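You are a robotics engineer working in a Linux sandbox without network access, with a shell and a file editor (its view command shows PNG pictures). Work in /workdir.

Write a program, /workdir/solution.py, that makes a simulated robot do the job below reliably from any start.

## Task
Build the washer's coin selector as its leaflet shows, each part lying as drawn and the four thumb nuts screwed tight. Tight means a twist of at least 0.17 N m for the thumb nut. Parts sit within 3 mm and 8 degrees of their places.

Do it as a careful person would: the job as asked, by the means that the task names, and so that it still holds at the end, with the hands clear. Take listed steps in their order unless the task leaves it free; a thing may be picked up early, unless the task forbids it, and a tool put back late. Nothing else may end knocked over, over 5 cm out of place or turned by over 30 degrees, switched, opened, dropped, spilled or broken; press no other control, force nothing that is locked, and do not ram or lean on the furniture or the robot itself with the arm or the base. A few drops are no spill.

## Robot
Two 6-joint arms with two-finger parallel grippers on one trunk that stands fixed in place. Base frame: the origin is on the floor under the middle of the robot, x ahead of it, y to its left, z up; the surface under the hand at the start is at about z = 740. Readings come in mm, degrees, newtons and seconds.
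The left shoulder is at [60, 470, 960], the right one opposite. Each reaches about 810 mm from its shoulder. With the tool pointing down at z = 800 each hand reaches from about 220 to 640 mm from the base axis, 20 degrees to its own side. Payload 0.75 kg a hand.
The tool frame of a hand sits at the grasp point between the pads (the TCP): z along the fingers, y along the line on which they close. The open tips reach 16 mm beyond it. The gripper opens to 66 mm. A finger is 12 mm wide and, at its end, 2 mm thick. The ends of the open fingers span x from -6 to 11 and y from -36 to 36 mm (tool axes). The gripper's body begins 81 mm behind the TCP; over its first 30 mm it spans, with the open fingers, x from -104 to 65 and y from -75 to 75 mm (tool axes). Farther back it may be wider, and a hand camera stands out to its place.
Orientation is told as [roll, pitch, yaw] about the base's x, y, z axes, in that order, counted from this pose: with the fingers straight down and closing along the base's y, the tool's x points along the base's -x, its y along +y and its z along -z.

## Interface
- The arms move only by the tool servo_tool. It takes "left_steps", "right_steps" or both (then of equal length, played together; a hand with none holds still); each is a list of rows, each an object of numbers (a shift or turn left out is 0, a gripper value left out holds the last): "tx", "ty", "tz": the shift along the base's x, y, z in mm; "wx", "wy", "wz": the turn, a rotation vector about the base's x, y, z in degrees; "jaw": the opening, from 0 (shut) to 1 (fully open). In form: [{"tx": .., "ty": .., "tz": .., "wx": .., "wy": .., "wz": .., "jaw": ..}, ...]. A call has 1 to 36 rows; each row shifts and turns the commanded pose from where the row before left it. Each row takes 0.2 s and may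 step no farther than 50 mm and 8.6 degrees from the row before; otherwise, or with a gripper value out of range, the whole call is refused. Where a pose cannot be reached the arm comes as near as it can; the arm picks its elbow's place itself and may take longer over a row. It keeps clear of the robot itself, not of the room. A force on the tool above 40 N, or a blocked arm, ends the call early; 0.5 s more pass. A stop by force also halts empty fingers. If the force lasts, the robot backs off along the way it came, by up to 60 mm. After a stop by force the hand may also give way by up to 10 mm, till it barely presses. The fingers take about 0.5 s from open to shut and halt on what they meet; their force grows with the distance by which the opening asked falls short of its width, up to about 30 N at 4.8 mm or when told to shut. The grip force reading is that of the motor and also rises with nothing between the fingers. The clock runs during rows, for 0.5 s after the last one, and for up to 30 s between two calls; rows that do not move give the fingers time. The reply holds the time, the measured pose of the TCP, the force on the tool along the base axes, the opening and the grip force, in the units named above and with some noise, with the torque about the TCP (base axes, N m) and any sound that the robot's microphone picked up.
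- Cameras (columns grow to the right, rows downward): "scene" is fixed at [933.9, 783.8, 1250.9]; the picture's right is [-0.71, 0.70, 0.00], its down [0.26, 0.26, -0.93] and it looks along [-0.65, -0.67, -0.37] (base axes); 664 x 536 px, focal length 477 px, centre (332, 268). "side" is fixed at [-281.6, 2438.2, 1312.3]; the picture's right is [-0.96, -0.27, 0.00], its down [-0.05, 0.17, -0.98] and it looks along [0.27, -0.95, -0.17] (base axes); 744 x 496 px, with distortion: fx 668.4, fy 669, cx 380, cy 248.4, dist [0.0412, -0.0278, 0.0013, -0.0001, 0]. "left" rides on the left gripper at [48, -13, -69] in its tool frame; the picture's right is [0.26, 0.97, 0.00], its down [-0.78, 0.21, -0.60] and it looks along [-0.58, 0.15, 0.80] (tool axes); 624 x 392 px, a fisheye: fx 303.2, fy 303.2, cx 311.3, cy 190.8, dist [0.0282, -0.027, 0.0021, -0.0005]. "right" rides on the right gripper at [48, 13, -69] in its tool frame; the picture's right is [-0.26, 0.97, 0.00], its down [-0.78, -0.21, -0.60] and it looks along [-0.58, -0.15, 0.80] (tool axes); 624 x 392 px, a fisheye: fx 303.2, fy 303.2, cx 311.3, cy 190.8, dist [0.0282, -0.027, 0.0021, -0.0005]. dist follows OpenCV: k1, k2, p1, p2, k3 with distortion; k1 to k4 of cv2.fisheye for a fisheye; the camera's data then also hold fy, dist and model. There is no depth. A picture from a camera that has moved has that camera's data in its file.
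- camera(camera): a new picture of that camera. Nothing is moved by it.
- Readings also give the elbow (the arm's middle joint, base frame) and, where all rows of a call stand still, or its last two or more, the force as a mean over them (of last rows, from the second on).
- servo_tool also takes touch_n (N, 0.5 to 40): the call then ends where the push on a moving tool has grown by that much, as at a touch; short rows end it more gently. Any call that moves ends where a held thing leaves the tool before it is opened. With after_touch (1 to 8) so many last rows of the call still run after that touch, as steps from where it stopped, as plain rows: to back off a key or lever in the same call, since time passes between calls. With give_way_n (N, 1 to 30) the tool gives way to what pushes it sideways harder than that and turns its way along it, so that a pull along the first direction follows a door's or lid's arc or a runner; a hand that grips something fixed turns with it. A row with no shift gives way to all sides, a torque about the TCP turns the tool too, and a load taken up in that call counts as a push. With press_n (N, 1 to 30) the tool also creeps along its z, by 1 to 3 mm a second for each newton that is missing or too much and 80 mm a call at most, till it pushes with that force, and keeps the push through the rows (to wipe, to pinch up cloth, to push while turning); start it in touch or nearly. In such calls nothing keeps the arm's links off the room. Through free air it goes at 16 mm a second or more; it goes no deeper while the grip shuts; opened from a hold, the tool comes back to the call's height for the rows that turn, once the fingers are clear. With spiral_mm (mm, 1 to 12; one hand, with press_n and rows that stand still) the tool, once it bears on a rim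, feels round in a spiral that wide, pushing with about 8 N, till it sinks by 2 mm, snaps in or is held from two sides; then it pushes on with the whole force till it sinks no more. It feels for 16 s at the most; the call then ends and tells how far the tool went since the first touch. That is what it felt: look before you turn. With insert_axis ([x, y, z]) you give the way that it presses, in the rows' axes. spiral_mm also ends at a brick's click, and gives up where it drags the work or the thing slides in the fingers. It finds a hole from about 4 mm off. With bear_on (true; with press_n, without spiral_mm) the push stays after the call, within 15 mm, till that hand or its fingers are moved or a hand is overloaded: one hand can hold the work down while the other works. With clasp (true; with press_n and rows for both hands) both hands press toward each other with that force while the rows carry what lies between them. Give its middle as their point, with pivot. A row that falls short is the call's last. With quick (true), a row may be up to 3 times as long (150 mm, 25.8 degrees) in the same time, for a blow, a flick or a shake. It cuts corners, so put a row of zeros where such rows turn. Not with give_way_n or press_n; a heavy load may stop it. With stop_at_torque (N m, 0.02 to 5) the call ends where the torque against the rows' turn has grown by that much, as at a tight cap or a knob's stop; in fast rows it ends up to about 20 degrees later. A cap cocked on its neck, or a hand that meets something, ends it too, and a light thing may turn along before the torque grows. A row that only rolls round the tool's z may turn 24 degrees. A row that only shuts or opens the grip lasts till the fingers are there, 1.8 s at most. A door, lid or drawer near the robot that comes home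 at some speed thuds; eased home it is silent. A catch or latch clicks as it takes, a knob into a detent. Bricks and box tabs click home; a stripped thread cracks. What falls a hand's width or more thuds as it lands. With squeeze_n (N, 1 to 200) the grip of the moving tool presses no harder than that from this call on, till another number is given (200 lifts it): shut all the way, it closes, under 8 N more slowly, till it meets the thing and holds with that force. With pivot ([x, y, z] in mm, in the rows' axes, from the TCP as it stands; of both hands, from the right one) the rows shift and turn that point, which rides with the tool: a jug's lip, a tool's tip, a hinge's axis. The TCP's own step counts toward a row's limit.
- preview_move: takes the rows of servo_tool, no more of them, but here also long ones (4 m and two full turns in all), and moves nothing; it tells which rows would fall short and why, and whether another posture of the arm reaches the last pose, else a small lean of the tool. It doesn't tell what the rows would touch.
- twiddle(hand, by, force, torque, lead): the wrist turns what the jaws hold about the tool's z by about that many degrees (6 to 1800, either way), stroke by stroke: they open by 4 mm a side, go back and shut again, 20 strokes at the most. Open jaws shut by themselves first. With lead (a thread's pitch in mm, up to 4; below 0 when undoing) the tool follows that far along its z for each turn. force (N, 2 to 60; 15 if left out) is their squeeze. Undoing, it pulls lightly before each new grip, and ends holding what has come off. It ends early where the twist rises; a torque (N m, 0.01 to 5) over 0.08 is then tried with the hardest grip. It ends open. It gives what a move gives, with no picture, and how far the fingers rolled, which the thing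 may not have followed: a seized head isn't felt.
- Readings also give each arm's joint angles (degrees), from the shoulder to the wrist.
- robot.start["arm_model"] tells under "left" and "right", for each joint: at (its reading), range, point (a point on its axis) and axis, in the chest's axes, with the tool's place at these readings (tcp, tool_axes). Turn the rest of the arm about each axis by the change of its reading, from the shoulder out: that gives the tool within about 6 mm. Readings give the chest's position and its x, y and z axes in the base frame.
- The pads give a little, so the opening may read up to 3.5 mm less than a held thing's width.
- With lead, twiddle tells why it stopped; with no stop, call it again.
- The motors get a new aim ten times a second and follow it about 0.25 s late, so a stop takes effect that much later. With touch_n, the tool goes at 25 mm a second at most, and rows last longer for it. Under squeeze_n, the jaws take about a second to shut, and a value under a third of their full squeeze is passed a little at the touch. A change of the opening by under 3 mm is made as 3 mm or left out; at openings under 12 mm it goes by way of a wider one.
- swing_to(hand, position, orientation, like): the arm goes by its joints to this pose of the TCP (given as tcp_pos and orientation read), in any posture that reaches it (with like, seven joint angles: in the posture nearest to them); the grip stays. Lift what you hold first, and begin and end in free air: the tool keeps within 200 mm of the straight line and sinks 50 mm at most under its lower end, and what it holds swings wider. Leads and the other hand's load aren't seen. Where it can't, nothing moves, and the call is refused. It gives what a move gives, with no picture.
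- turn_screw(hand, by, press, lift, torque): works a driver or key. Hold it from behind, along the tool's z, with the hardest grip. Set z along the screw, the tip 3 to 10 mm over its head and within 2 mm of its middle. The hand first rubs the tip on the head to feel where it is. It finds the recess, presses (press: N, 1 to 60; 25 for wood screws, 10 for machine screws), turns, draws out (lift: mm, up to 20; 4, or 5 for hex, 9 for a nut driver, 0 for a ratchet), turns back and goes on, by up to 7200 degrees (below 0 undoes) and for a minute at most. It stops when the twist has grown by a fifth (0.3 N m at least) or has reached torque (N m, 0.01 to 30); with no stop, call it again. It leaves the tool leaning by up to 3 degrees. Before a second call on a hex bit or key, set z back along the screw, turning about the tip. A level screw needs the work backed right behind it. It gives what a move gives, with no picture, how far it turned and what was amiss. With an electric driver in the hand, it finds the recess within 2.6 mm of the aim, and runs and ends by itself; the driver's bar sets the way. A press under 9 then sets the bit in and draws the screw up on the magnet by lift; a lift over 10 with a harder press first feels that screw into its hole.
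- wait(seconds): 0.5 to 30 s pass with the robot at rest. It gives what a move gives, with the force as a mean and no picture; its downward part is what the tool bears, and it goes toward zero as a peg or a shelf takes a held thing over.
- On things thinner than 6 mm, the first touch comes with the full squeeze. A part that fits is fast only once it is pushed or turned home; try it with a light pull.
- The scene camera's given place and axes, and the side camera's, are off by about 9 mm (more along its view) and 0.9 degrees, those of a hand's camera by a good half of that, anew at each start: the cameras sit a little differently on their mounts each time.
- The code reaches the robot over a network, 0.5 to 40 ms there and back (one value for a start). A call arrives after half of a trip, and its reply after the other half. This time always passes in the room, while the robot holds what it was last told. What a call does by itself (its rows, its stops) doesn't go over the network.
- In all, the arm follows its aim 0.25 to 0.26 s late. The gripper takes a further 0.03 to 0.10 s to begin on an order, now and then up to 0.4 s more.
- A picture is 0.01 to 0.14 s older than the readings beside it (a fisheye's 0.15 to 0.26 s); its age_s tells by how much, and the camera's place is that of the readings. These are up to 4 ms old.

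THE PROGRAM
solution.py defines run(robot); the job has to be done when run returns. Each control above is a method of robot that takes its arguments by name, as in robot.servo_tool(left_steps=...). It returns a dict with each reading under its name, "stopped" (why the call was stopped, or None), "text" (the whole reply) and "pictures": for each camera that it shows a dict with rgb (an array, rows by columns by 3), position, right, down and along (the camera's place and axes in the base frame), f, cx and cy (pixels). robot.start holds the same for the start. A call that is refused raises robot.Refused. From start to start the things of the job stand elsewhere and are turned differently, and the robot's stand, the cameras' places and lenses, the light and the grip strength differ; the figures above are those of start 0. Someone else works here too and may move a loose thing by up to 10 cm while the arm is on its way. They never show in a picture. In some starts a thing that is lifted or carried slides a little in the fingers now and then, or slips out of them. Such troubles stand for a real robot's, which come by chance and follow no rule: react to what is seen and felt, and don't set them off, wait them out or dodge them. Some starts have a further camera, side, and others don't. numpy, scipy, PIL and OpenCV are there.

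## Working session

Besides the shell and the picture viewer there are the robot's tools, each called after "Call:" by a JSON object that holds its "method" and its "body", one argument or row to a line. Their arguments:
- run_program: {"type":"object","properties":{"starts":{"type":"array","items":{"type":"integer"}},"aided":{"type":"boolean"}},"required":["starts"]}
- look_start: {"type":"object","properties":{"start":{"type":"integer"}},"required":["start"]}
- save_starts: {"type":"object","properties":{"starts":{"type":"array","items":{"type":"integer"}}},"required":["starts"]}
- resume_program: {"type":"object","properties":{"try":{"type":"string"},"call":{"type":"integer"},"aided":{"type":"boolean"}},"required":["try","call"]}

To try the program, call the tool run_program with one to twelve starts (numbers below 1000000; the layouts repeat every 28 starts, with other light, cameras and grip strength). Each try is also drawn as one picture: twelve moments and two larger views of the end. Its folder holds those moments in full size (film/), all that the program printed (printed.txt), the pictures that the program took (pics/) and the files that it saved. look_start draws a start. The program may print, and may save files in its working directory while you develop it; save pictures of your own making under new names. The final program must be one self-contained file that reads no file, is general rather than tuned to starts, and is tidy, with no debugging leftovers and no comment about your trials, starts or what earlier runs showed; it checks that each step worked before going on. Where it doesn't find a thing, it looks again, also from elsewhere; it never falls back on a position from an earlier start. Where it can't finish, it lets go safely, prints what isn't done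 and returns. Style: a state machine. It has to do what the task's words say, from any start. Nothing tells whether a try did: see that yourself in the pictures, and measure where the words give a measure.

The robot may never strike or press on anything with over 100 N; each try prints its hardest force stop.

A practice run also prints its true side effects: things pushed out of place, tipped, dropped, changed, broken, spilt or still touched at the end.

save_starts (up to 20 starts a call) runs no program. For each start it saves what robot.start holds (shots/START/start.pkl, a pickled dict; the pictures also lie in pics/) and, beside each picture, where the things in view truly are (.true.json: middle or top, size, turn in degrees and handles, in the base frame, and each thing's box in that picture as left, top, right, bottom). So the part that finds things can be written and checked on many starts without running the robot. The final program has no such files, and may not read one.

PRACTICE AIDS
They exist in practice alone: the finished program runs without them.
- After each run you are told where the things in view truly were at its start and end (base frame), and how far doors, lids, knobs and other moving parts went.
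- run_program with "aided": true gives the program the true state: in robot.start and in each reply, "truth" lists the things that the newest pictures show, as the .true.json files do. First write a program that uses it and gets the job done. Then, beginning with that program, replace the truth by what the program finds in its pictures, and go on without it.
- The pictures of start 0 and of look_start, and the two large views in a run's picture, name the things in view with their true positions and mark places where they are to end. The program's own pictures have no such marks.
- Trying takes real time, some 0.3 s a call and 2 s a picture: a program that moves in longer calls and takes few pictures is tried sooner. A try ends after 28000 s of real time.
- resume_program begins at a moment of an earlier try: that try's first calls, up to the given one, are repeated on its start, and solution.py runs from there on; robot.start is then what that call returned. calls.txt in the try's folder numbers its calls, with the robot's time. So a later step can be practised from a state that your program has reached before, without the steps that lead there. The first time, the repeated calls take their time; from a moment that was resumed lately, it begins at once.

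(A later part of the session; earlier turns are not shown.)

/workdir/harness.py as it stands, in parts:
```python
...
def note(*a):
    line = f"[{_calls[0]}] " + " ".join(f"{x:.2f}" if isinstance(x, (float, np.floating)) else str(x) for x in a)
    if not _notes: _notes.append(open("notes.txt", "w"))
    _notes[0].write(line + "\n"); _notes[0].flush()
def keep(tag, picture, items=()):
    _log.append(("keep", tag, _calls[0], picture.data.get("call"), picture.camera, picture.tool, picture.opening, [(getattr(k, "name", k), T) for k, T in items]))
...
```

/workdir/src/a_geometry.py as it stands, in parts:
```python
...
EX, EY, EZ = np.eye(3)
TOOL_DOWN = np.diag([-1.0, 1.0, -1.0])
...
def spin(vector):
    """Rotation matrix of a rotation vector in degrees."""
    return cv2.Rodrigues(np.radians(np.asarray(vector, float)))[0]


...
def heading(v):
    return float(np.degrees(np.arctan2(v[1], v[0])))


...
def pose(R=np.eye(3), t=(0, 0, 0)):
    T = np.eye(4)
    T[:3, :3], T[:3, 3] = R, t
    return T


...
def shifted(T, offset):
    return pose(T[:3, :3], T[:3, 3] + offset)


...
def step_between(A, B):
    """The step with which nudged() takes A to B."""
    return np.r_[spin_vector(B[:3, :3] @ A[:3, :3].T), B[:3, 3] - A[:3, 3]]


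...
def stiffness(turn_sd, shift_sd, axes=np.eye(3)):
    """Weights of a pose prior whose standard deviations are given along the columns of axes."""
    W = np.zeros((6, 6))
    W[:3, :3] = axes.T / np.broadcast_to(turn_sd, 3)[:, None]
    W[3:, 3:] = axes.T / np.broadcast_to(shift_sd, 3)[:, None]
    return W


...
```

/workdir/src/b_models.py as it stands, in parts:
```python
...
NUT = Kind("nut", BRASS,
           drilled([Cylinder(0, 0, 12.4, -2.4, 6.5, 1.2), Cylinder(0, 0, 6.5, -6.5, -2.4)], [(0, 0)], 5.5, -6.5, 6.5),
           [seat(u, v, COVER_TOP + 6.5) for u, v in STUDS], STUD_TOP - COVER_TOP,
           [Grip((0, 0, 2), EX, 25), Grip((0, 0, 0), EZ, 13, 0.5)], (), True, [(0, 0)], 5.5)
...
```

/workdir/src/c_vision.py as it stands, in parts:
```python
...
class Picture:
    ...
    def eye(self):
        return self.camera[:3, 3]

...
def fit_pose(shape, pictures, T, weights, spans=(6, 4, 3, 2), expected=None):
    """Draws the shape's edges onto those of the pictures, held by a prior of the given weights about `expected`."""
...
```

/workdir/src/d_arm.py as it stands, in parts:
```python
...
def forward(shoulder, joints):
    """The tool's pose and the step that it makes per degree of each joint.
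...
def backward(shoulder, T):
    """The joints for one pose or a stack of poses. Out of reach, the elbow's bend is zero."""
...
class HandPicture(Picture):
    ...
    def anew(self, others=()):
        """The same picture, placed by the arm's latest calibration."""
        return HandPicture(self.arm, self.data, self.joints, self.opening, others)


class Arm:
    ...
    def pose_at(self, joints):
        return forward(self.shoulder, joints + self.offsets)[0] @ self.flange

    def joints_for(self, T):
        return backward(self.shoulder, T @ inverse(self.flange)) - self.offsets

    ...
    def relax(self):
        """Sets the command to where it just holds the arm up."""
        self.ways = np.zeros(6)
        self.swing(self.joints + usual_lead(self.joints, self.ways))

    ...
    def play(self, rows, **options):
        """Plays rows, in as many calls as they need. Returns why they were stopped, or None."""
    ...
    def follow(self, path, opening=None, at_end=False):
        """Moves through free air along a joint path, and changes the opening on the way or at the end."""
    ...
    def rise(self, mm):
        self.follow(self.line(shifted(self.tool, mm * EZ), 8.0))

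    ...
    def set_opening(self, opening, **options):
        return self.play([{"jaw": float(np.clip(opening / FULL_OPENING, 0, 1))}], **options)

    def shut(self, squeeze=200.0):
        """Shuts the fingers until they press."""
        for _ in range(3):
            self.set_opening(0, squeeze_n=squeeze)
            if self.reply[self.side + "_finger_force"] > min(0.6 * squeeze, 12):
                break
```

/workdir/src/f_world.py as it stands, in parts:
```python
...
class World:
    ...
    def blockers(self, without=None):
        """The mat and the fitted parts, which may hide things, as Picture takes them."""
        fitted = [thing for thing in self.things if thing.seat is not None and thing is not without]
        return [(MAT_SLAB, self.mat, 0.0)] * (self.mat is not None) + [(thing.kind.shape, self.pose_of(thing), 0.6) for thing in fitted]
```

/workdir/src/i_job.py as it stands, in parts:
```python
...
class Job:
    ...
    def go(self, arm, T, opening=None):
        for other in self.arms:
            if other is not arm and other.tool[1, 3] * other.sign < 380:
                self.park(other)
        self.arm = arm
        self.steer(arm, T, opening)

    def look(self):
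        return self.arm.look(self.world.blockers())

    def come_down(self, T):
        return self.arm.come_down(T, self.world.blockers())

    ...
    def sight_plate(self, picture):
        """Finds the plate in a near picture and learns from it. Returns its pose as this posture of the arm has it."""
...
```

```bash
cd /workdir && cat src/h_finding.py
```

```text
# ------------------------------------------------------------------------------------------------ finding things

def green_picture(picture):
    """The picture with nothing in it but the borders of green areas."""
    green = np.clip(greenness(picture.smooth) / 0.08, -1, 1)[..., None] * np.full(3, 60.0) + 128
    return Picture({**picture.data, "rgb": green}, picture.camera, picture.blockers)


def find_mat(pictures):
    """The mat's pose from pictures that show all of it, or None."""
    points = level_grid(pose(t=(0, 0, MAT)), np.arange(100, 900, 5.0), np.arange(-850, 850, 5.0))
    votes = np.zeros(points.shape[:2])
    for picture in pictures:
        rgb, seen = top_view(picture, points)
        votes += np.sign(greenness(rgb) - 0.02) * seen / np.linalg.norm(points - picture.eye, axis=2) ** 4
    _, labels, stats, _ = cv2.connectedComponentsWithStats(cv2.morphologyEx(np.uint8(votes > 0), cv2.MORPH_OPEN, np.ones((5, 5))))
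    if len(stats) < 2:
        return None
    patch = points[labels == 1 + stats[1:, cv2.CC_STAT_AREA].argmax()]
    centre, sides, turn = cv2.minAreaRect(patch[:, :2].astype(np.float32))
    turn = (turn + 90 * (sides[1] > sides[0])) % 180 - 180
    fit = fit_pose(MAT_GREEN, [green_picture(picture) for picture in pictures], pose(spin(turn * EZ), (*centre, MAT)),
                   stiffness([0.02, 0.02, 2], [10, 10, 0.1]), (16, 10, 6, 4))
    note("mat", sides, fit.score, fit.T[:3, 3], heading(fit.T[:, 0]))  #D
    return fit.T if np.abs(np.sort(sides)[::-1] - 2 * MAT_HALF).max() < 60 else None


def find_leaflet(mat, pictures):
    """The pose of the leaflet on its easel behind the mat, or None."""
    guesses = [mat @ pose(spin(turn * EZ) @ spin(LEAFLET_SLOPE * EX), (u, 235, -7))
               for u in range(-200, 201, 40) for turn in (-5, 0, 5)]
    prior = stiffness([0.1, 0.1, 4], [20, 20, 0.5])
    best = max((fit_pose(LEAFLET, pictures, guess, prior, (28, 16, 8, 4, 2)) for guess in guesses), key=lambda fit: fit.score)
    note("leaflet", best.score, (inverse(mat) @ best.T)[:3, 3], heading((inverse(mat) @ best.T)[:, 0]))  #D
    return best.T if best.score > 0.25 else None


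CELL = 1.5
BENCH_US, BENCH_VS = np.arange(-560, 560, CELL), np.arange(-203, 275, CELL)


def colour_gap(rgb, ground):
    """How much colours differ from a ground colour, in hue and in brightness; 1 is a clear difference."""
    ratio = np.log((rgb + 25) / (ground + 25.0))
    light = ratio.mean(-1, keepdims=True)
    return np.linalg.norm(ratio - light, axis=-1) / 0.12, np.abs(light[..., 0]) / 0.35


def oddness(rgb, on_green):
    """From 0 to 1: how much each colour of a top view differs from its surroundings, unless it runs on in a line."""
    image = np.uint8(np.clip(rgb, 0, 255))
    grounds = [cv2.medianBlur(image, 35)]
    for axis in (0, 1):
        index = np.clip(np.arange(0, image.shape[axis], 3) + np.arange(-56, 57, 7)[:, None], 0, image.shape[axis] - 1)
        grounds.append(cv2.resize(np.median(np.take(image, index, axis), axis), image.shape[1::-1]))
    odd = np.min([np.hypot(*colour_gap(rgb, ground)) for ground in grounds], axis=0)
    if on_green.sum() > 2000:
        unlike_mat = 1.3 * colour_gap(rgb, np.median(rgb[on_green], axis=0))[0]
        odd = np.where(on_green, np.maximum(np.minimum(odd, unlike_mat), np.minimum(unlike_mat, 1 - greenness(rgb) / 0.04)), odd)
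    return odd ** 4 / (1 + odd ** 4)


def odd_map(world, pictures):
    """The bench's grid of points, and how odd they look in the pictures that show them best."""
    points = level_grid(shifted(world.mat, 3 * EZ), BENCH_US, BENCH_VS)
    green = world.mat_depth(points) > 10
    total, weights = np.zeros(green.shape), np.full(green.shape, 1e-9)
    fixed = [(shape, T, 3.0) for shape, T in world.walls()] + [(BATTENS, world.mat, 3.0), (PLATE_BLOCK, world.plate, 4.0)]
    for picture in pictures:
        foot = carry(inverse(world.mat), picture.eye)
        window = np.ix_(np.abs(BENCH_US - foot[0]) < 240, np.abs(BENCH_VS - foot[1]) < 280)
        blockers, picture.blockers = picture.blockers, picture.blockers + fixed
        rgb, seen = top_view(picture, points[window])
        picture.blockers = blockers
        weight = seen * (200 / np.linalg.norm(points[window] - picture.eye, axis=2)) ** 8
        total[window] += oddness(rgb, seen & green[window]) * weight
        weights[window] += weight
    return points, total / weights * (weights > 0.003)


def odd_places(points, odd):
    """The middles of the odd patches, the oddest first."""
    solid = cv2.morphologyEx(cv2.GaussianBlur(odd, (0, 0), 1.5), cv2.MORPH_OPEN, np.ones((4, 4)))
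    places = []
    while solid.max() > 0.22 and len(places) < 60:
        peak = np.unravel_index(solid.argmax(), solid.shape)
        labels = cv2.connectedComponents(np.uint8(solid > 0.5 * solid[peak]))[1]
        patch = (labels == labels[peak]) & (np.linalg.norm(points - points[peak], axis=2) < 70)
        places.append(points[patch].mean(0))
        solid[cv2.dilate(np.uint8(patch), np.ones((7, 7))) > 0] = 0
    return places


def along_ray(picture, T, z):
    """T, slid along the camera's line of sight to the height z."""
    way = T[:3, 3] - picture.eye
    return pose(T[:3, :3], picture.eye + way * (z - picture.eye[2]) / way[2])


def supports(world, kind, place, upright):
    """The floors that a part at this place may rest on, each with the tilt that the mat's edge may give it."""
    if kind is COVER:
        return [(MAT + 14, np.eye(3))]
    depth, hinge_line = world.mat_depth(place), np.cross(EZ, world.outward(place))
    found = [(MAT, np.eye(3))] * int(depth > -9) + [(TABLE, np.eye(3))] * int(depth < 3)
    if upright and -kind.shape.reach - 3 < depth < 8:
        found += [(TABLE, spin(hinge_line * tilt)) for tilt in (16, 30)]
    return found


def candidates(world, kind, picture, place, span_mm, rests):
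    """Poses of a part of this kind near the place that match the picture, the best first, as (score, pose)."""
    span = int(span_mm * picture.focal[0] / np.linalg.norm(place - picture.eye))
    found = []
    for up in rests:
        for floor, tilt in supports(world, kind, place, up[2] > 0.99):
            for R in attitudes(kind, up, min(15, 190 / kind.shape.reach)):
                z = resting_height(kind, tilt @ R, floor)
                score, T = picture.best_shift(kind.shape, along_ray(picture, pose(tilt @ R, place), z), span)
                found.append((score, along_ray(picture, T, z)))
    return sorted(found, key=lambda entry: -entry[0])


def lying_prior(world, kind, T):
    """How far a part's pose may be from one that is guessed from its support."""
    if abs(world.mat_depth(T[:3, 3]) + kind.shape.reach / 2) < kind.shape.reach / 2 + 8:
        return stiffness([5, 5, 8], [10, 10, 2])
    return stiffness([0.6, 0.6, 8], [10, 10, 1.2])


def refit(world, kind, picture, T, span_mm):
    """Fits the part to a picture, from a pose that may be off sideways by span_mm."""
    span = int(span_mm * picture.focal[0] / np.linalg.norm(T[:3, 3] - picture.eye))
    T = along_ray(picture, picture.best_shift(kind.shape, T, span)[1], T[2, 3])
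    return fit_pose(kind.shape, [picture], T, lying_prior(world, kind, T), (4, 3, 2))


def best_views(pictures, place, count):
    """The pictures that show the place and its surroundings from nearest."""
    around = place + np.array([[0, 0, 0], [14, 0, 0], [-14, 0, 0], [0, 14, 0], [0, -14, 0]])
    clear = [picture for picture in pictures if picture.shows(around).all()]
    return sorted(clear, key=lambda picture: np.linalg.norm(picture.eye - place))[:count]


def tinted(tint, colours):
    """The share of the colours that have the tint. Those that glare may have paled count less."""
    hsv = cv2.cvtColor(np.float32(colours).reshape(1, -1, 3) / 255, cv2.COLOR_RGB2HSV)[0]
    hsv[:, 0] = (hsv[:, 0] + 90) % 360 - 90
    low, high = np.array(tint).T
    within = (hsv >= low) & (hsv <= high + 0.01)
    paled = (hsv[:, 2] > 0.6) & (hsv[:, 1] < 0.5) & (within[:, 0] | (hsv[:, 1] < 0.13) | (hsv[:, 2] > 0.97))
    return float(np.maximum(within.all(1), 0.45 * paled).mean())


def likeness(kind, picture, fit):
    """From 0 to 1: how much what the picture shows at the fitted pose looks like such a part."""
    inner = carry(fit.T, np.vstack([(cloud_of(solid)[::3] - solid.middle) * 0.7 + solid.middle for solid in kind.shape.solids]))
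    inner = inner[picture.shows(inner)]
    if len(inner) < 5:
        return 0.0
    share = tinted(kind.tint, picture.colours(picture.project(inner)))
    if kind is SWITCH:
        button = picture.project(carry(fit.T, (cloud_of(kind.shape.solids[1]) - [-8, 8, 0]) * 0.6 + [-8, 8.5, 0]))
        share = min(share, 0.45) + min(tinted(RED, picture.colours(button)), 0.3) / 2
    return (fit.score + fit.weakest) / 2 * min(1.0, 0.4 + share)


def recognise(world, kind, views, place, span_mm=14):
    """The likeliest part of this kind near the place."""
    def best_among(rests):
        best = Thing(kind, pose(t=place))
        for _, T in candidates(world, kind, views[0], place, span_mm, rests)[:4]:
            fit = refit(world, kind, views[0], T, 1)
            score = likeness(kind, views[0], fit)
            best = Thing(kind, fit.T, score) if score > best.score else best
        others = [likeness(kind, view, refit(world, kind, view, best.T, 8)) for view in views[1:]]
        best.score = np.mean(sorted([best.score, *others])[-2:])
        return best

    upright = best_among([EZ])
    tipped = [up for up in rests_of(kind)[1:] if mass_height(kind, up) < 12.5]
    if not tipped or upright.score > 0.62 and world.mat_depth(place) > 10:
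        return upright
    other = best_among(tipped)
    other.score -= 0.06
    return max(upright, other, key=lambda thing: thing.score)


def overlap(world, a, b, gap=0.0):
    """Whether two parts come nearer to each other than the gap."""
    A, B = world.pose_of(a), world.pose_of(b)
    return np.linalg.norm(A[:3, 3] - B[:3, 3]) < a.kind.shape.reach + b.kind.shape.reach + gap and \
        a.kind.shape.distance(carry(inverse(A) @ B, cloud_of(b.kind.shape))).min() < gap


def take_stock(world, pictures, near=None):
    """Adds the missing parts that the pictures show to the world. Returns the finds that are too doubtful for that."""
    def accept(things, least):
        for thing in sorted(things, key=lambda thing: -thing.score):
            if thing.score > least and world.missing(thing.kind) and not any(overlap(world, thing, other, -1.0) for other in world.things):
                world.things.append(thing)
                note("  found", thing.kind.name, thing.score, thing.T[:3, 3], "tilt", angle(thing.T[:3, 2], EZ))  #D

    places = [place for place in odd_places(*odd_map(world, pictures)) if world.wall_gap(place) > 4]
    if near is not None:
        places = [place for place in places if 8 < np.linalg.norm(place - near) < 40] + [near]
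    finds, disc = [], level_grid(np.eye(4), *[np.arange(-10, 11, 2.0)] * 2)
    for place in places:
        views = best_views(pictures, place, 3)
        if views and not world.explains(place):
            kinds = [kind for kind in KINDS if world.missing(kind)
                     and max(tinted(kind.tint, view.colours(view.project(place + disc))) for view in views) > 0.12]
            things = [recognise(world, kind, views, place) for kind in kinds]
            accept(things, 0.66)
            finds += things
    accept(finds, 0.53 if near is None else 0.47)
    return [thing for thing in finds if thing.score > 0.25 and thing not in world.things]
```

```bash
cd /workdir && cat src/i_job.py
```

```text
# ------------------------------------------------------------------------------------------------ the job

NEAR_VIEWS = [(290, 20), (430, 20), (430, 180), (290, 180), (290, 340), (430, 340), (430, 500), (290, 500)]
FAR_VIEWS = [20, 180, 340, 500]
# Views of the plate for calibration: the tool's turn, its least lean, its distance, and the aim's offset.
PLATE_VIEWS = [(0, 0, 130, 0, 0), (80, 0, 110, 0, 0), (-80, 0, 110, 0, 0), (0, 30, 100, 0, 0), (0, -10, 80, -20, 60)]


class PlateLost(Exception):
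    """The plate is not where it was."""


class Job:
    """The state machine. Each state is a method that returns the next state, or None at the end."""

    def __init__(self, robot):
        self.arms = [Arm(robot, side) for side in ("left", "right")]
        self.world = World(Calibration(self.arms))
        self.leads, self.last_place = [], None
        self.arm = self.thing = self.seat = self.move = self.stance = self.goal = None
        self.counts = Counter()

    def run(self, state):
        while state:
            note("==", state.__name__, getattr(getattr(self.thing, "kind", None), "name", ""), getattr(self.arm, "side", ""))  #D
            checkpoint(self, state)  #D
            try:
                state = state()
            except Slipped:
                state = self.slipped
            except Hindered as error:
                note("hindered", error)  #D
                state = self.hindered
            except PlateLost:
                state = self.find_plate

    def too_often(self, what, limit):
        self.counts[what] += 1
        return self.counts[what] > limit

    # ---- moving and looking

    def park(self, arm):
        self.steer(arm, pose(TOOL_DOWN, (300, 430 * arm.sign, 940)))

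    def steer(self, arm, T, opening=None):
        """Travels to T, by way of stops nearer to the shoulder if the straight route would graze a wall."""
        def drawn_in(T, mm):
            return shifted(T, mm * unit((arm.shoulder - T[:3, 3]) * [1, 1, 0]))

        def gap(stops):
            points = np.r_[GRIPPER_CORNERS, arm.load.corners] if arm.load else GRIPPER_CORNERS
            return min(self.world.wall_gap(carry(arm.pose_at(joints), points)) for joints in arm.route(stops))

        ways = [[T]] + [[drawn_in(arm.tool, mm), drawn_in(T, mm), T] for mm in (50, 100)]
        arm.travel(*(ways[0] if self.world.mat is None else max(ways, key=lambda stops: min(round(gap(stops)), 15))), opening=opening)

    def go(self, arm, T, opening=None):
        for other in self.arms:
            if other is not arm and other.tool[1, 3] * other.sign < 380:
                self.park(other)
        self.arm = arm
        self.steer(arm, T, opening)

    def look(self):
        return self.arm.look(self.world.blockers())

    def come_down(self, T):
        return self.arm.come_down(T, self.world.blockers())

    def view(self, arm, target, distance, turn=0.0, least_lean=-15):
        self.go(arm, viewpoint(arm, np.asarray(target, float), distance, turn, least_lean), None if arm.load else FULL_OPENING)
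        return self.look()

    def nearest_arm(self, place):
        return min(self.arms, key=lambda arm: np.linalg.norm(arm.shoulder - place))

    def sight_plate(self, picture):
        """Finds the plate in a near picture and learns from it. Returns its pose as this posture of the arm has it."""
        world = self.world
        fit = fit_pose(PLATE, [picture], picture.best_shift(PLATE, world.plate, 6)[1], stiffness(1, 3), expected=world.plate)
        if fit.score < 0.45:
            fit = max(fit, search_plate(picture, world.plate, 6, 10), key=lambda fit: fit.score)
        step = step_between(world.plate, fit.T)
        note("  sight", fit.score, fit.count, step)  #D
        keep("plate", picture, [("plate", fit.T)])  #D
        if fit.score < 0.38:
            raise PlateLost
        if np.linalg.norm(step[3:5]) > 3 or abs(step[2]) > 1.5:
            world.calibration.loosen()
        world.calibration.add(picture, fit)
        return picture.arm.pose_at(picture.joints) @ inverse(picture.tool) @ fit.T

    def sight_load(self, picture):
        """Finds how the part lies in the fingers, also if it has slid. Returns whether it was seen."""
        load, tool = picture.arm.load, picture.tool
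        kind = load.thing.kind

        def fitted(T, looseness):
            prior = stiffness([1.0, 2.0 * looseness, 1.0], [1.2 * looseness, 0.4, looseness], tool[:3, :3])
            return fit_pose(kind.shape, [picture], tool @ T, prior, (5, 3, 2))

        fit = fitted(load.anchor, 1.0)
        if fit.score < 0.5:
            starts = [shifted(turned(load.anchor, tip * EY, PAD), [x, 0, z])
                      for tip in (-20, -10, 0, 10, 20) for x in (-6, -3, 0, 3, 6) for z in (-4, 0, 4, 8)]
            starts.sort(key=lambda T: -picture.best_shift(kind.shape, tool @ T, 4)[0])
            slid = max((fitted(T, 2.0) for T in starts[:6]), key=lambda fit: fit.score)
            note("  slid?", fit.score, slid.score, step_between(load.anchor, inverse(tool) @ slid.T))  #D
            if slid.score > fit.score + 0.12:
                fit, load.anchor = slid, inverse(tool) @ slid.T
        note("  load", fit.score, fit.weakest, step_between(load.anchor, inverse(tool) @ fit.T), (inverse(tool) @ fit.T)[:3, 3])  #D
        keep("load", picture, [(kind, fit.T)])  #D
        if fit.score > 0.3:
            load.T = inverse(tool) @ fit.T
        picture.blockers.append((kind.shape, tool @ load.T, 1.0))
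        return fit.score > 0.3

    def aim(self, picture):
        """From a picture of the load and the plate: the tool's pose at which the load would be in its seat."""
        self.sight_load(picture)
        return self.sight_plate(picture) @ self.goal @ inverse(self.arm.load.T)

    def let_go(self, opening):
        """Opens the fingers and draws them back."""
        arm = self.arm
        arm.load = None
        arm.set_opening(opening)
        arm.follow(arm.line(shifted(arm.tool, HOVER * way_up(arm.tool)), 6.0), FULL_OPENING, at_end=True)

    # ---- states: taking stock

    def survey(self):
        """Looks over the bench, calibrates both arms on the plate, and finds the parts."""
        world, pictures = self.world, []
        if self.too_often("survey", 3):
            return self.finish
        shift = 25 * (self.counts["survey"] - 1)
        for arm in self.arms:
            taken = [self.view(arm, (x + shift, (y + shift) * arm.sign, MAT), 170) for x, y in NEAR_VIEWS]
            if not find_mount(arm, taken):
                return self.survey
            pictures += taken
        guess = max((guess_plate(picture.anew()) for picture in pictures if abs(picture.eye[1]) < 330), key=lambda found: found[0])[1]
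        far = []
        for arm in sorted(self.arms, key=lambda arm: -arm.sign * guess[1, 3]):
            for turn, lean, distance, x, y in PLATE_VIEWS:
                picture = self.view(arm, guess[:3, 3] + [x, y * arm.sign, 0], distance, turn, lean)
                is_first = not world.calibration.counts[arm.side]
                fit = search_plate(picture, guess_plate(picture)[1] if is_first else guess, 8 if is_first else 4, 12)
                note("  plate", fit.score, fit.count, step_between(guess, fit.T))  #D
                if fit.score > 0.45:
                    world.calibration.add(picture, fit)
                    guess = world.plate
            if world.calibration.counts[arm.side] < 3:
                return self.survey
            far += [self.view(arm, (guess[0, 3] + 110, y * arm.sign, MAT), 170, 0, 10) for y in FAR_VIEWS]
        pictures = [picture.anew() for picture in pictures + far]
        world.mat = find_mat(pictures)
        if world.mat is None:
            return self.survey
        world.leaflet = find_leaflet(world.mat, [picture for picture in pictures[-len(far):] if abs(picture.eye[1]) < 300])
        for picture in pictures:
            picture.blockers += world.blockers()
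        self.leads = take_stock(world, pictures)
        return self.choose

    def search(self):
        """Looks for a missing part: round where it was last, closely at doubtful finds, then all over the bench."""
        world = self.world
        self.leads = [lead for lead in self.leads if world.missing(lead.kind) and not world.explains(lead.T[:3, 3])]
        if self.last_place is not None:
            place, self.last_place = self.last_place, None
            self.leads += take_stock(world, [self.view(self.nearest_arm(place), place, 150, turn) for turn in (0, 60, -60)])
        elif self.leads:
            place = max(self.leads, key=lambda lead: lead.score).T[:3, 3]
            take_stock(world, [self.view(self.nearest_arm(place), place, 85, turn) for turn in (-30, 30)], near=place)
            self.leads = [lead for lead in self.leads if np.linalg.norm(lead.T[:3, 3] - place) > 25]
        elif self.too_often("sweep", 3):
            return self.finish
        else:
            turn = 35 * (-1) ** self.counts["sweep"]
            spots = level_grid(world.mat, np.arange(-480, 481, 160), (-130, 10, 150)).reshape(-1, 3)
            self.leads = take_stock(world, [self.view(self.nearest_arm(spot), spot, 170, turn) for spot in spots])
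        return self.choose

    def find_plate(self):
        """Finds the plate again after it has moved."""
        world = self.world
        if self.too_often("plate lost", 8):
            return self.finish
        for turn in (0, 50, -50):
            picture = self.view(self.arm, world.plate[:3, 3], 140, turn)
            fit = max((search_plate(picture, guess, 8, 12) for guess in (world.plate, guess_plate(picture)[1])), key=lambda fit: fit.score)
            note("  plate", fit.score, fit.count, step_between(world.plate, fit.T))  #D
            if fit.score > 0.42:
                world.calibration.loosen()
                world.calibration.add(picture, fit)
                return self.carry if self.arm.load else self.choose
        return self.find_plate

    # ---- states: moving a part

    def choose(self):
        """Takes up the leaflet's next open step, and plans a part's next move."""
        world = self.world
        for thing in world.things:
            if thing.kind is NUT and thing.seat is not None and not thing.is_tight:
                self.thing = thing
                return self.tighten
        kinds = next((step for step in LEAFLET_STEPS if any(map(world.open_seats, step))), None)
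        if kinds is None:
            return self.finish
        for kind in kinds:
            if world.missing(kind):
                return self.search
            for self.thing, self.seat in pairings(world, self.arms, kind):
                self.move = plan_move(world, self.arms, self.thing, self.seat, 5.0 * (1 + self.counts["relay", id(self.seat)]))
                if self.move:
                    note("  plan", kind.name, self.move.arm.side, "cost", self.move.cost, "seat" if self.move.to_seat else "relay", "leans", lean_of(self.move.pick.tool), lean_of(self.move.place.tool), "width", self.move.hold.grip.width, self.thing.T[:3, 3])  #D
                    return self.finish if self.too_often(("move", id(self.seat)), 14) else self.approach
        return self.finish

    def approach(self):
        """Hovers over the part and makes sure that it lies as planned."""
        thing, pick = self.thing, self.move.pick
        self.go(self.move.arm, shifted(pick.tool, HOVER * way_up(pick.tool)), min(pick.opening + 16, FULL_OPENING))
        picture = self.look()
        seen = recognise(self.world, thing.kind, [picture], thing.T[:3, 3])
        note("  seen", seen.score, step_between(thing.T, nearest_twin(thing.kind, seen.T, thing.T)))  #D
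        keep("seen", picture, [(thing.kind, seen.T)])  #D
        if seen.score < 0.42:
            return self.lose()
        change = self.correct(seen.T)
        return self.grasp if np.linalg.norm(change[:3]) < 10 and np.linalg.norm(change[3:]) < 16 else self.choose

    def correct(self, T):
        """Takes T as the part's pose, and lets the planned pick follow. Returns the change."""
        old, new = self.thing.T, nearest_twin(self.thing.kind, T, self.thing.T)
        self.thing.T, self.move.pick.tool = new, new @ inverse(old) @ self.move.pick.tool
        return step_between(old, new)

    def lose(self):
        self.world.things.remove(self.thing)
        self.last_place = np.r_[self.thing.T[:2, 3], MAT]
        return self.choose

    def grasp(self):
        """Goes down round the part, shuts the fingers, lifts it and checks that it is held."""
        arm, thing, pick, grip = self.arm, self.thing, self.move.pick, self.move.hold.grip
        arm.follow(arm.line(shifted(pick.tool, 16 * way_up(pick.tool)), 8.0), pick.opening)
        for _ in range(3):
            picture = self.come_down(pick.tool)
            fit = refit(self.world, thing.kind, picture, thing.T, 3)
            note("  near", fit.score, fit.weakest, step_between(thing.T, fit.T))  #D
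            keep("near", picture, [(thing.kind, fit.T)])  #D
            if fit.score < 0.3:
                self.let_go(pick.opening)
                return self.choose
            self.correct(fit.T)
            if arm.miss(pick.tool) < 2.0:
                break
        before = arm.tool
        arm.shut()
        note("  grip", arm.opening, "of", grip.width, arm.reply[arm.side + "_finger_force"], step_between(before, arm.tool))  #D
        if not -4 < arm.opening - grip.width < 1.5:
            self.let_go(pick.opening)
            return self.choose
        arm.load = Load(thing, grip, pinched(thing.kind, grip, inverse(before) @ thing.T))
        arm.rise(30)
        self.sight_load(self.look())
        arm.load.anchor = arm.load.T
        return self.carry

    def carry(self):
        """Plans where the part goes, as it now lies in the fingers."""
        world, arm, thing = self.world, self.arm, self.thing
        hold = Hold(arm.load.grip, inverse(arm.load.T))
        self.stance = self.move.to_seat and seat_site(world, arm, thing, [hold], self.seat).best(0, 60)
        if self.stance:
            self.goal = inverse(world.plate) @ self.stance.tool @ arm.load.T
            return self.insert
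        self.counts["relay", id(self.seat)] += 1
        poses, costs = resting_places(world, self.arms, thing, self.seat)
        self.stance = poses and floor_site(world, arm, thing, [hold], poses, costs).best(0, NO_WAY)
        if not self.stance:
            self.stance = Stance(thing.T @ hold.tool, self.move.pick.opening, 0.0)
        return self.set_down

    def set_down(self):
        """Lays the part on the mat."""
        arm, thing, T = self.arm, self.thing, self.stance.tool
        self.go(arm, shifted(T, 12 * EZ))
        self.come_down(shifted(T, 3 * EZ))
        arm.lower(shifted(T, -EZ), 1.5)
        part = arm.tool @ arm.load.T
        thing.T = settled(thing.kind, part, float(self.world.floor(part[:3, 3])))
        self.let_go(self.stance.opening)
        return self.choose

    def insert(self):
        """Brings the part over its pins, studs or pocket, and feels it in."""
        arm, kind = self.arm, self.thing.kind
        self.go(arm, shifted(self.stance.tool, (kind.catch + 14) * EZ))
        T = self.aim(self.look())
        for nudge in (0, 0, 1, -1, 2, -2):
            above = nudge * unit(np.cross(arm.tool[:3, 1], EZ)) + (kind.catch + 2) * EZ
            for tolerance in (0.5, 0.5, 0.6, 0.7, 0.9):
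                T = self.aim(self.come_down(shifted(T, above)))
                if arm.miss(shifted(T, above)) < tolerance:
                    break
            arm.lower(shifted(T, above - 6.5 * EZ), 2.5)
            T = self.aim(self.look())
            note("  peck", nudge, step_between(T @ arm.load.T, arm.tool @ arm.load.T))  #D
            if ((arm.tool - T) @ arm.load.T)[2, 3] < kind.catch - 2.2:
                break
        else:
            self.move.to_seat = False
            return self.carry
        arm.lower(shifted(T, kind.short_of_seat * EZ), 3.0)
        note("  home", step_between(T @ arm.load.T, arm.tool @ arm.load.T))  #D
        self.let_go(self.stance.opening)
        return self.check

    def check(self):
        """Looks whether the part sits in its seat."""
        thing, kind = self.thing, self.thing.kind
        thing.seat = self.seat
        picture = self.look()
        T = self.sight_plate(picture) @ self.seat
        picture = picture.anew(self.world.blockers(without=thing))
        T = shifted(T, kind.short_of_seat * EZ)
        fit = fit_pose(kind.shape, [picture], T, stiffness(2, 2))
        note("  CHECK", kind.name, fit.score, likeness(kind, picture, fit), step_between(T, fit.T))  #D
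        keep("check", picture, [(kind, fit.T)])  #D
        return self.choose

    def tighten(self):
        return None

    # ---- states: troubles and the end

    def slipped(self):
        """The part has fallen: it is looked for below the fingers."""
        arm = self.arm
        self.thing.T, arm.load = arm.tool @ arm.load.T, None
        arm.rise(30)
        return self.lose()

    def hindered(self):
        """Backs away from what stopped the arm."""
        if self.too_often("hindered", 8):
            return None
        self.arm.relax()
        self.arm.rise(25)
        return self.carry if self.arm.load else self.choose if self.world.mat is not None else self.survey

    def finish(self):
        """Takes the hands away and tells what is not done."""
        for arm in sorted(self.arms, key=lambda arm: arm is not self.arm):
            self.park(arm)
        undone = [f"{kind.name} not fitted" for kind in KINDS for _ in self.world.open_seats(kind)]
        undone += ["nut not tight" for thing in self.world.things if thing.kind is NUT and thing.seat is not None and not thing.is_tight]
        print("Not done: " + ", ".join(undone) if undone else "The coin selector is built.")


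def run(robot):
    job = Job(robot)
    job.run(job.survey)
```

```bash
cd /workdir && cat dev.py && tail -30 runs/020_start27/notes.txt && tail -5 runs/020_start27/calls.txt && ls runs/020_start27 && cat runs/020_start27/printed.txt | tail -30
```

```text
"""exec the sources into this namespace + drawing helpers"""
import glob as _g, pickle, json, time, sys, glob
from scipy.optimize import least_squares
for _f in sorted(_g.glob('/workdir/src/*.py')): exec(compile(open(_f).read(),_f,'exec'))
np.set_printoptions(precision=2,suppress=True,linewidth=200)
def save(f,im): cv2.imwrite(f,np.ascontiguousarray(im[...,::-1]))
def loadpic(f):
    p=json.load(open(f.replace('.png','.json'))); p['rgb']=cv2.imread(f)[...,::-1].copy(); return p
def camT(p): return pose(Rotation.from_matrix(np.array([p['right'],p['down'],p['along']]).T).as_matrix(),p['position'])
def overlay(pic,items,z=2,crop=None,size=None,text=None,r=1.0):
    if crop is not None:
        (u,v),half=crop;z=size/(2*half);o=np.array([u-half,v-half])
        im=cv2.warpAffine(pic.rgb,np.array([[z,0,-o[0]*z],[0,z,-o[1]*z]]),(size,size),flags=cv2.INTER_CUBIC)
    else:
        o=np.array([-.5+.5/z]*2);im=cv2.resize(pic.rgb,None,fx=z,fy=z,interpolation=cv2.INTER_CUBIC)
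    for shape,T in items:
        _,px,_,sil=pic.trace(shape,T)
        for p,s in zip(px,sil): cv2.circle(im,tuple(int(a) for a in (p-o)*z*16),int(16*r),(255,0,255) if s else (0,255,255),-1,cv2.LINE_AA,4)
    im=np.ascontiguousarray(im[::-1,::-1])
    if text:
        for i,l in enumerate(text.split('\n')): cv2.putText(im,l,(3,13+14*i),0,.45,(0,0,0),3);cv2.putText(im,l,(3,13+14*i),0,.45,(255,255,255),1)
    return im
def sheet(ims,cols,f='/workdir/pics/m1.png'):
    ims=list(ims);ims+=[ims[0]*0]*(-len(ims)%cols);save(f,np.vstack([np.hstack(ims[i:i+cols]) for i in range(0,len(ims),cols)]))
def note(*a): print(*[f"{x:.2f}" if isinstance(x,(float,np.floating)) else x for x in a])
def keep(*a,**k): pass
class Run:
    def __init__(s,d):
        s.log=pickle.load(open(d+'/log.pkl','rb'));s.calls={e[1]:e for e in s.log if e[0]!='keep'};s.keeps=[e for e in s.log if e[0]=='keep']
    def data(s,n):
        p=dict(s.calls[n][3]['pic']);p['rgb']=cv2.imdecode(p['rgb'],1);return p
    def picture(s,k):
        p=Picture(s.data(k[3]),k[4],[(fingers(round(k[6])),k[5],1.)]);p.tool=k[5];p.opening=k[6];p.data=s.data(k[3]);return p
    def items(s,k): return [(PLATE if n=='plate' else [q for q in KINDS if q.name==n][0].shape,T) for n,T in k[7]]
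class Still:
    def __init__(s,n): s.start=pickle.load(open(f'/workdir/shots/{n}/start.pkl','rb'))
def checkpoint(*a): pass
def load_state(d,n=None,start=0):
    import io
    S=pickle.load(open(f'/workdir/runs/{d}/states.pkl','rb'));n=max(k for k in S if n is None or k<=n)
    back=dict([((k.name,"kind"),k) for k in KINDS]+[((k.name,"seat",i),T) for k in KINDS for i,T in enumerate(k.seats)])
    class U(pickle.Unpickler):
        def persistent_load(self,p): return None if p[0]=="robot" else globals()[p[1]] if p[0]=="class" else p[1] if p[0]=="reply" else back[p]
    return U(io.BytesIO(S[n])).load()
[505]   plan nut left cost 0.00 seat leans 0.35 0.03 width 25 [326.61 336.47 757.14]
[505] == approach nut left
[507]   seen 0.69 [ 0.18  0.04  0.   -1.76  0.07  2.49]
[507] == grasp nut left
[511]   down [-0.12 -0.45 -0.31  1.4  -0.33  0.01] trim [ 0.    0.03 -0.06 -0.17  0.44 -0.13]
[511]   near 0.71 0.60 [ 0.11 -0.43  1.36 -0.28 -0.34 -0.43]
[512]   grip 24.00 of 25 22.00 [ 0.13  0.04 -0.01 -0.23 -0.09  0.06]
[514]   load 0.78 0.62 [-0.52 -0.71 -0.01 -0.35 -0.36  0.19] [ 4.54 -0.36 15.59]
[514] == carry nut left
[514] == insert nut left
[516]   load 0.78 0.60 [ 0.35 -0.27  0.01  0.06  0.04  0.01] [ 4.6  -0.32 15.6 ]
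[516]   sight 0.58 193 [ 0.15  0.31  0.15 -0.49  0.32  0.66]
[519]   down [ 0.02  0.09 -0.04 -1.35 -1.31 -1.2 ] trim [ 0.17 -0.17  0.09  0.06  0.02  0.11]
[519]   load 0.74 0.57 [ 0.5  -0.24  0.01  0.11  0.04 -0.1 ] [ 4.65 -0.32 15.49]
[519]   sight 0.53 187 [-0.02  0.21 -0.06 -0.19  0.04  0.1 ]
[522]   down [ 0.07 -0.01  0.19  0.78  0.16  0.76] trim [ 0.13 -0.19  0.23  0.03 -0.13  0.2 ]
[522]   load 0.76 0.58 [ 0.48 -0.28  0.01  0.08  0.05 -0.07] [ 4.62 -0.31 15.51]
[522]   sight 0.58 172 [ 0.11  0.34  0.08 -0.27  0.08  0.34]
[525]   down [-0.09 -0.2   0.06 -0.32  0.1   0.4 ] trim [ 0.17 -0.05  0.02 -0.03  0.06  0.29]
[525]   load 0.77 0.60 [ 0.42 -0.28  0.01  0.1   0.04 -0.09] [ 4.64 -0.32 15.5 ]
[525]   sight 0.56 173 [ 0.1   0.29  0.05 -0.3   0.01  0.31]
[527]   load 0.76 0.56 [ 0.02 -2.88  0.01 -0.21  0.06  0.04] [ 4.33 -0.29 15.63]
[527]   sight 0.59 162 [-0.    0.23  0.02 -0.3  -0.03  0.3 ]
[527]   peck 0 [-2.   -0.87 -0.18 -0.46  0.69  7.39]
[528]   home [ 0.13 -0.05 -0.35  0.78  1.46  7.26]
[530] == check nut left
[531]   sight 0.66 369 [-0.01 -0.26  0.21  0.82 -1.34 -1.19]
[531]   CHECK nut 0.79 0.75 [-2.1  -0.81  0.23 -0.64  2.28  4.73]
[531] == choose nut left
[531] == tighten nut left
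527 773.4 s camera
528 775.9 s servo_tool
529 776.9 s servo_tool
530 779.2 s servo_tool
531 779.8 s camera
calls.txt
film
film.png
log.pkl
notes.txt
pics
printed.txt
solution.py
states.pkl
MB 458 calls 531 real 1152 cpu 33
```

```bash
cd /workdir && cat dg.py vk.py vz.py ed.py build.py; ls runs
```

```text
"""dg.py run_prefix...: compact digest"""
import sys,glob,re,os
import numpy as np
def nums(s): return [float(x) for x in re.findall(r'-?\d+\.?\d*',s)]
for d in [d for a in sys.argv[1:] for d in sorted(glob.glob('/workdir/runs/'+a+'*'))]:
    out=[];last=None
    for l in open(d+'/notes.txt'):
        m=re.match(r'\[(\d+)\] +(.*)',l)
        if not m: out.append('\n'+l.strip()[:150]);continue
        n,t=int(m[1]),m[2]
        if t.startswith('plan'):
            k=re.match(r'plan (.*) (left|right) cost (\S+) (\w+) leans (\S+) (\S+)',t);out.append(f"|{n} {k[1].replace(' ','')[:6]} {k[2][0].upper()}{'>' if k[4]=='relay' else ''}{float(k[5]):.0f}/{float(k[6]):.0f}")
        elif t.startswith('peck'): v=nums(t);out.append(f"p{v[-1]:.0f}")
        elif t.startswith('CHECK'): v=nums(t);out.append(f"C{v[1]:.1f}"[:1]+f"{v[1]:.2f}"[1:]+(f"(z{v[-1]:.0f},xy{np.hypot(v[-2],v[-3]):.0f})" if abs(v[-1])>1.5 or np.hypot(v[-2],v[-3])>1.5 else ''))
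        elif t.startswith('slid?'): v=nums(t);out.append('SLID' if v[1]>v[0]+.12 else f's{v[0]:.1f}')
        elif t.startswith('grip'):
            v=nums(t)
            if not -4<v[0]-v[1]<2.5: out.append(f'GRIP{v[0]:.0f}/{v[1]:.0f}')
        elif t.startswith('seen') and nums(t)[0]<.5: out.append(f'seen{nums(t)[0]:.2f}')
        elif t.startswith('near') and nums(t)[0]<.45: out.append(f'near{nums(t)[0]:.2f}')
        elif t.startswith('>>'): out.append(f'[{n} {t[3:75]}]')
        elif t.startswith('!'): out.append(f'[{n}{t[:100]}]')
        elif t.startswith('== ') and t.split()[1] not in('choose','approach','grasp','carry','insert','check'): out.append(t.split()[1].upper()[:7])
        elif t.startswith(('stop','Trace')): out.append(t[:30])
    s=re.sub(r'\b(\S+)( \1(?= |$))+',lambda m:f"{m[1]}x{len(m[0].split())}",' '.join(out));print(os.path.basename(d),f'({n})',s,'\n')
"""vk.py run:from-to:tag ... crops of kept pictures"""
from dev import *
ims=[];R={}
for a in sys.argv[1:]:
    d,rng,tag=a.split(':');lo,_,hi=rng.partition('-');r=R.setdefault(d,None) or Run('runs/'+d);R[d]=r
    for k in r.keeps:
        if int(lo)<=k[2]<=int(hi or lo) and k[1] in tag.split(','):
            p=r.picture(k);it=r.items(k);S,T=it[0];c=T[:3,3];ims.append(overlay(p,it,crop=(p.project(c),(min(S.reach,100)+8)*303/np.linalg.norm(c-p.eye)),size=300,text=f'{k[2]} {k[1]}',r=.8))
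sheet(ims,min(5,len(ims)));print(len(ims))
"""vz.py run:call:tag ... raw zoomed crops"""
from dev import *
ims=[];R={}
for a in sys.argv[1:]:
    d,n,tag=a.split(':');r=R.get(d) or Run('runs/'+d);R[d]=r
    k=[k for k in r.keeps if k[2]>=int(n) and k[1]==tag][0];p=r.picture(k);it=r.items(k);S,T=it[0];c=T[:3,3]
    ims.append(overlay(p,[],crop=(p.project(c),(S.reach+3)*303/np.linalg.norm(c-p.eye)),size=300,text=f'{d[-2:]} {k[2]} {k[1]}'))
sheet(ims,min(5,len(ims)))
import os;os.chdir('/workdir')
def sub(f,a,b,n=1):
    f=f if '.' in f else [('src/'+x) for x in sorted(os.listdir('src')) if x.startswith(f)][0]
    s=open(f).read(); assert a in s,(f,a); open(f,'w').write(s.replace(a,b,n))
def between(f,a,b,new):
    """replace from the start of a up to (not including) b"""
    f=f if '.' in f else [('src/'+x) for x in sorted(os.listdir('src')) if x.startswith(f)][0]
    s=open(f).read(); i=s.index(a); j=s.index(b,i+len(a)) if b else len(s); open(f,'w').write(s[:i]+new+s[j:])
import glob,sys
src=''.join(open(f).read() for f in sorted(glob.glob('/workdir/src/*.py')))
if sys.argv[1:]==['final']: src=''.join(l for l in src.splitlines(True) if not l.rstrip().endswith('#D'))
else: src+=''.join('\n\n'+open(f).read() for f in sys.argv[1:])+open('/workdir/harness.py').read()
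compile(src,'solution.py','exec');open('/workdir/solution.py','w').write(src);print(len(src.splitlines()),'lines')
002_start1
004_start0
005_start4
006_start4
007_start4
008_start22
008_start4
008_start6
009_start4
010_start25
011_start25
012_start23
012_start25
013_start25
014_start23
015_start25
016_start25
017_start0
017_start1
017_start14
017_start18
017_start2
017_start22
017_start4
017_start9
018_start13
018_start16
019_start13
019_start16
019_start27
020_start13
020_start16
020_start19
020_start27
020_start5
```

```bash
cd /workdir && cat > x.py <<'EOF'
LIMIT=531+110
RESUME=('020_start27',531)
def resumed(job, robot):
    world, arm, thing = job.world, job.arm, job.thing
    def tell(tag):
        r=arm.reply; s=arm.side
        note(tag, "tq", r[s+"_wrist_torque"], "F", r[s+"_force"], "j6", r[s+"_joint angles"][-1], "open", arm.opening, r[s+"_finger_force"], "t", r["time_s"])
    def tool_at(plate, twist):
        c = (plate @ thing.seat)[:3,3] + EZ*(16+3.5-6.5)
        T = pose(spin(EZ*heading(c-arm.shoulder)) @ TOOL_DOWN, c) @ arm.flange
        j = arm.joints_for(T); j[5]=twist
        return arm.pose_at(j)
    def measure(pic):
        P = job.sight_plate(pic)
        pic = pic.anew(world.blockers(without=thing))
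        T = P @ thing.seat
        fits=[fit_pose(NUT.shape,[pic],shifted(T,z*EZ),stiffness(1,[.7,.7,2]),(4,3,2)) for z in (0,2,4,6)]
        fit=max(fits,key=lambda f:f.score)
        note("  NUT", fit.score, step_between(T,fit.T), "plate", P[:3,3], heading(P[:,0]), "axis", step_between(tool_at(P,arm.joints[5]), arm.tool))
        keep("check", pic, [(NUT, fit.T)])
        return P
    def roll(by, **o):
        a = backward(arm.shoulder, arm.command if arm.command is not None else forward(arm.shoulder, held[0])[0])
        z = forward(arm.shoulder,a)[0][:3,2]
        n = int(abs(by)/o.pop("step",23.5))+1
        rows=[dict(zip(("wx","wy","wz"),(z*by/n).tolist())) for _ in range(n)]
        return arm.play(rows,**o)
    T = tool_at(world.plate, -120)
    job.go(arm, shifted(T, 25*EZ), 36)
    P = measure(job.look())
    for _ in range(2):
        P = measure(job.come_down(tool_at(P,-120)))
    held=[backward(arm.shoulder, arm.command)]
    stopped=None
    for k in range(11):
        arm.shut(10); tell("shut")
        stopped = roll(240, stop_at_torque=0.1); tell("rolled")
        if stopped: break
        arm.set_opening(34)
        roll(-240); tell("back")
        P = measure(job.look())
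    arm.set_opening(34)
    arm.relax()
    arm.follow([arm.joints+np.eye(6)[5]*(-60-arm.joints[5])*(k+1)/3 for k in range(3)])
    P = measure(job.look())
    P = measure(job.come_down(tool_at(P,-60)))
    held=[backward(arm.shoulder, arm.command)]
    for squeeze in (10,200):
        arm.shut(squeeze); tell("shut")
        for k in range(10):
            roll(5); tell("inc")
            if k%3==2: P=measure(job.look())
    arm.set_opening(34); arm.rise(30)
EOF
python3 build.py x.py
```

```text
2135 lines
```

Call:
{"method": "resume_program", "body": {
  "try": "020_start27",
  "call": 531
}}

```text
start 27: the program ran to its end; ended at 837 s after 54 calls; force stops 0; side effects: none; picture: runs/021_start27/film.png
truly, at the start (base frame, mm): long coin ramp middle [396.0, -207.0, 758.0], turned -164.0 degrees; short coin ramp middle [521.0, -389.0, 758.0], turned -32.0 degrees; parting wedge middle [602.0, -231.0, 747.0], turned 23.0 degrees; brake magnet middle [274.0, -98.0, 758.0], turned 48.0 degrees; gauge roller middle [382.0, -412.0, 758.0], turned 34.0 degrees; bounce anvil middle [429.0, -403.0, 758.0], turned -87.0 degrees; coin cradle middle [536.0, 136.0, 758.0], turned 16.0 degrees; return lever middle [321.0, -342.0, 758.0], turned -7.0 degrees; counting switch middle [552.0, -60.0, 758.0], turned 137.0 degrees; selector cover middle [490.0, 275.0, 776.0], turned -90.0 degrees; cover spacer middle [276.0, 104.0, 759.0], turned -80.0 degrees; cover spacer middle [341.0, 48.0, 759.0], turned 52.0 degrees; cover spacer middle [580.0, 314.0, 748.0], turned 81.0 degrees; cover spacer middle [278.0, 336.0, 759.0], turned -150.0 degrees; thumb nut middle [307.0, -24.0, 757.0], turned 89.0 degrees; thumb nut middle [333.0, 150.0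, 757.0], turned 86.0 degrees
truly, at the end (base frame, mm): long coin ramp middle [464.0, 33.0, 768.0], turned 76.0 degrees; short coin ramp middle [423.0, -38.0, 768.0], turned 107.0 degrees; parting wedge middle [388.0, 1.0, 768.0], turned -89.0 degrees; brake magnet middle [489.0, -6.0, 768.0], turned -100.0 degrees; gauge roller middle [465.0, -34.0, 768.0], turned -102.0 degrees; bounce anvil middle [447.0, -81.0, 768.0], turned -91.0 degrees; coin cradle middle [422.0, 23.0, 768.0], turned -90.0 degrees; return lever middle [427.0, 88.0, 768.0], turned -90.0 degrees; counting switch middle [390.0, -46.0, 768.0], turned -91.0 degrees; selector cover middle [437.0, 1.0, 788.0], turned -90.0 degrees; cover spacer middle [488.0, -83.0, 769.0], turned -62.0 degrees; cover spacer middle [382.0, -82.0, 769.0], turned 138.0 degrees; cover spacer middle [489.0, 83.0, 769.0], turned 25.0 degrees; cover spacer middle [383.0, 83.0, 769.0], turned -143.0 degrees; thumb nut middle [307.0, -24.0, 757.0], turned 89.0 degrees; thumb nut middle [333.0, 150.0, 757.0], turned 86.0 degrees
MB 132 calls 585 real 1362 cpu 3
```

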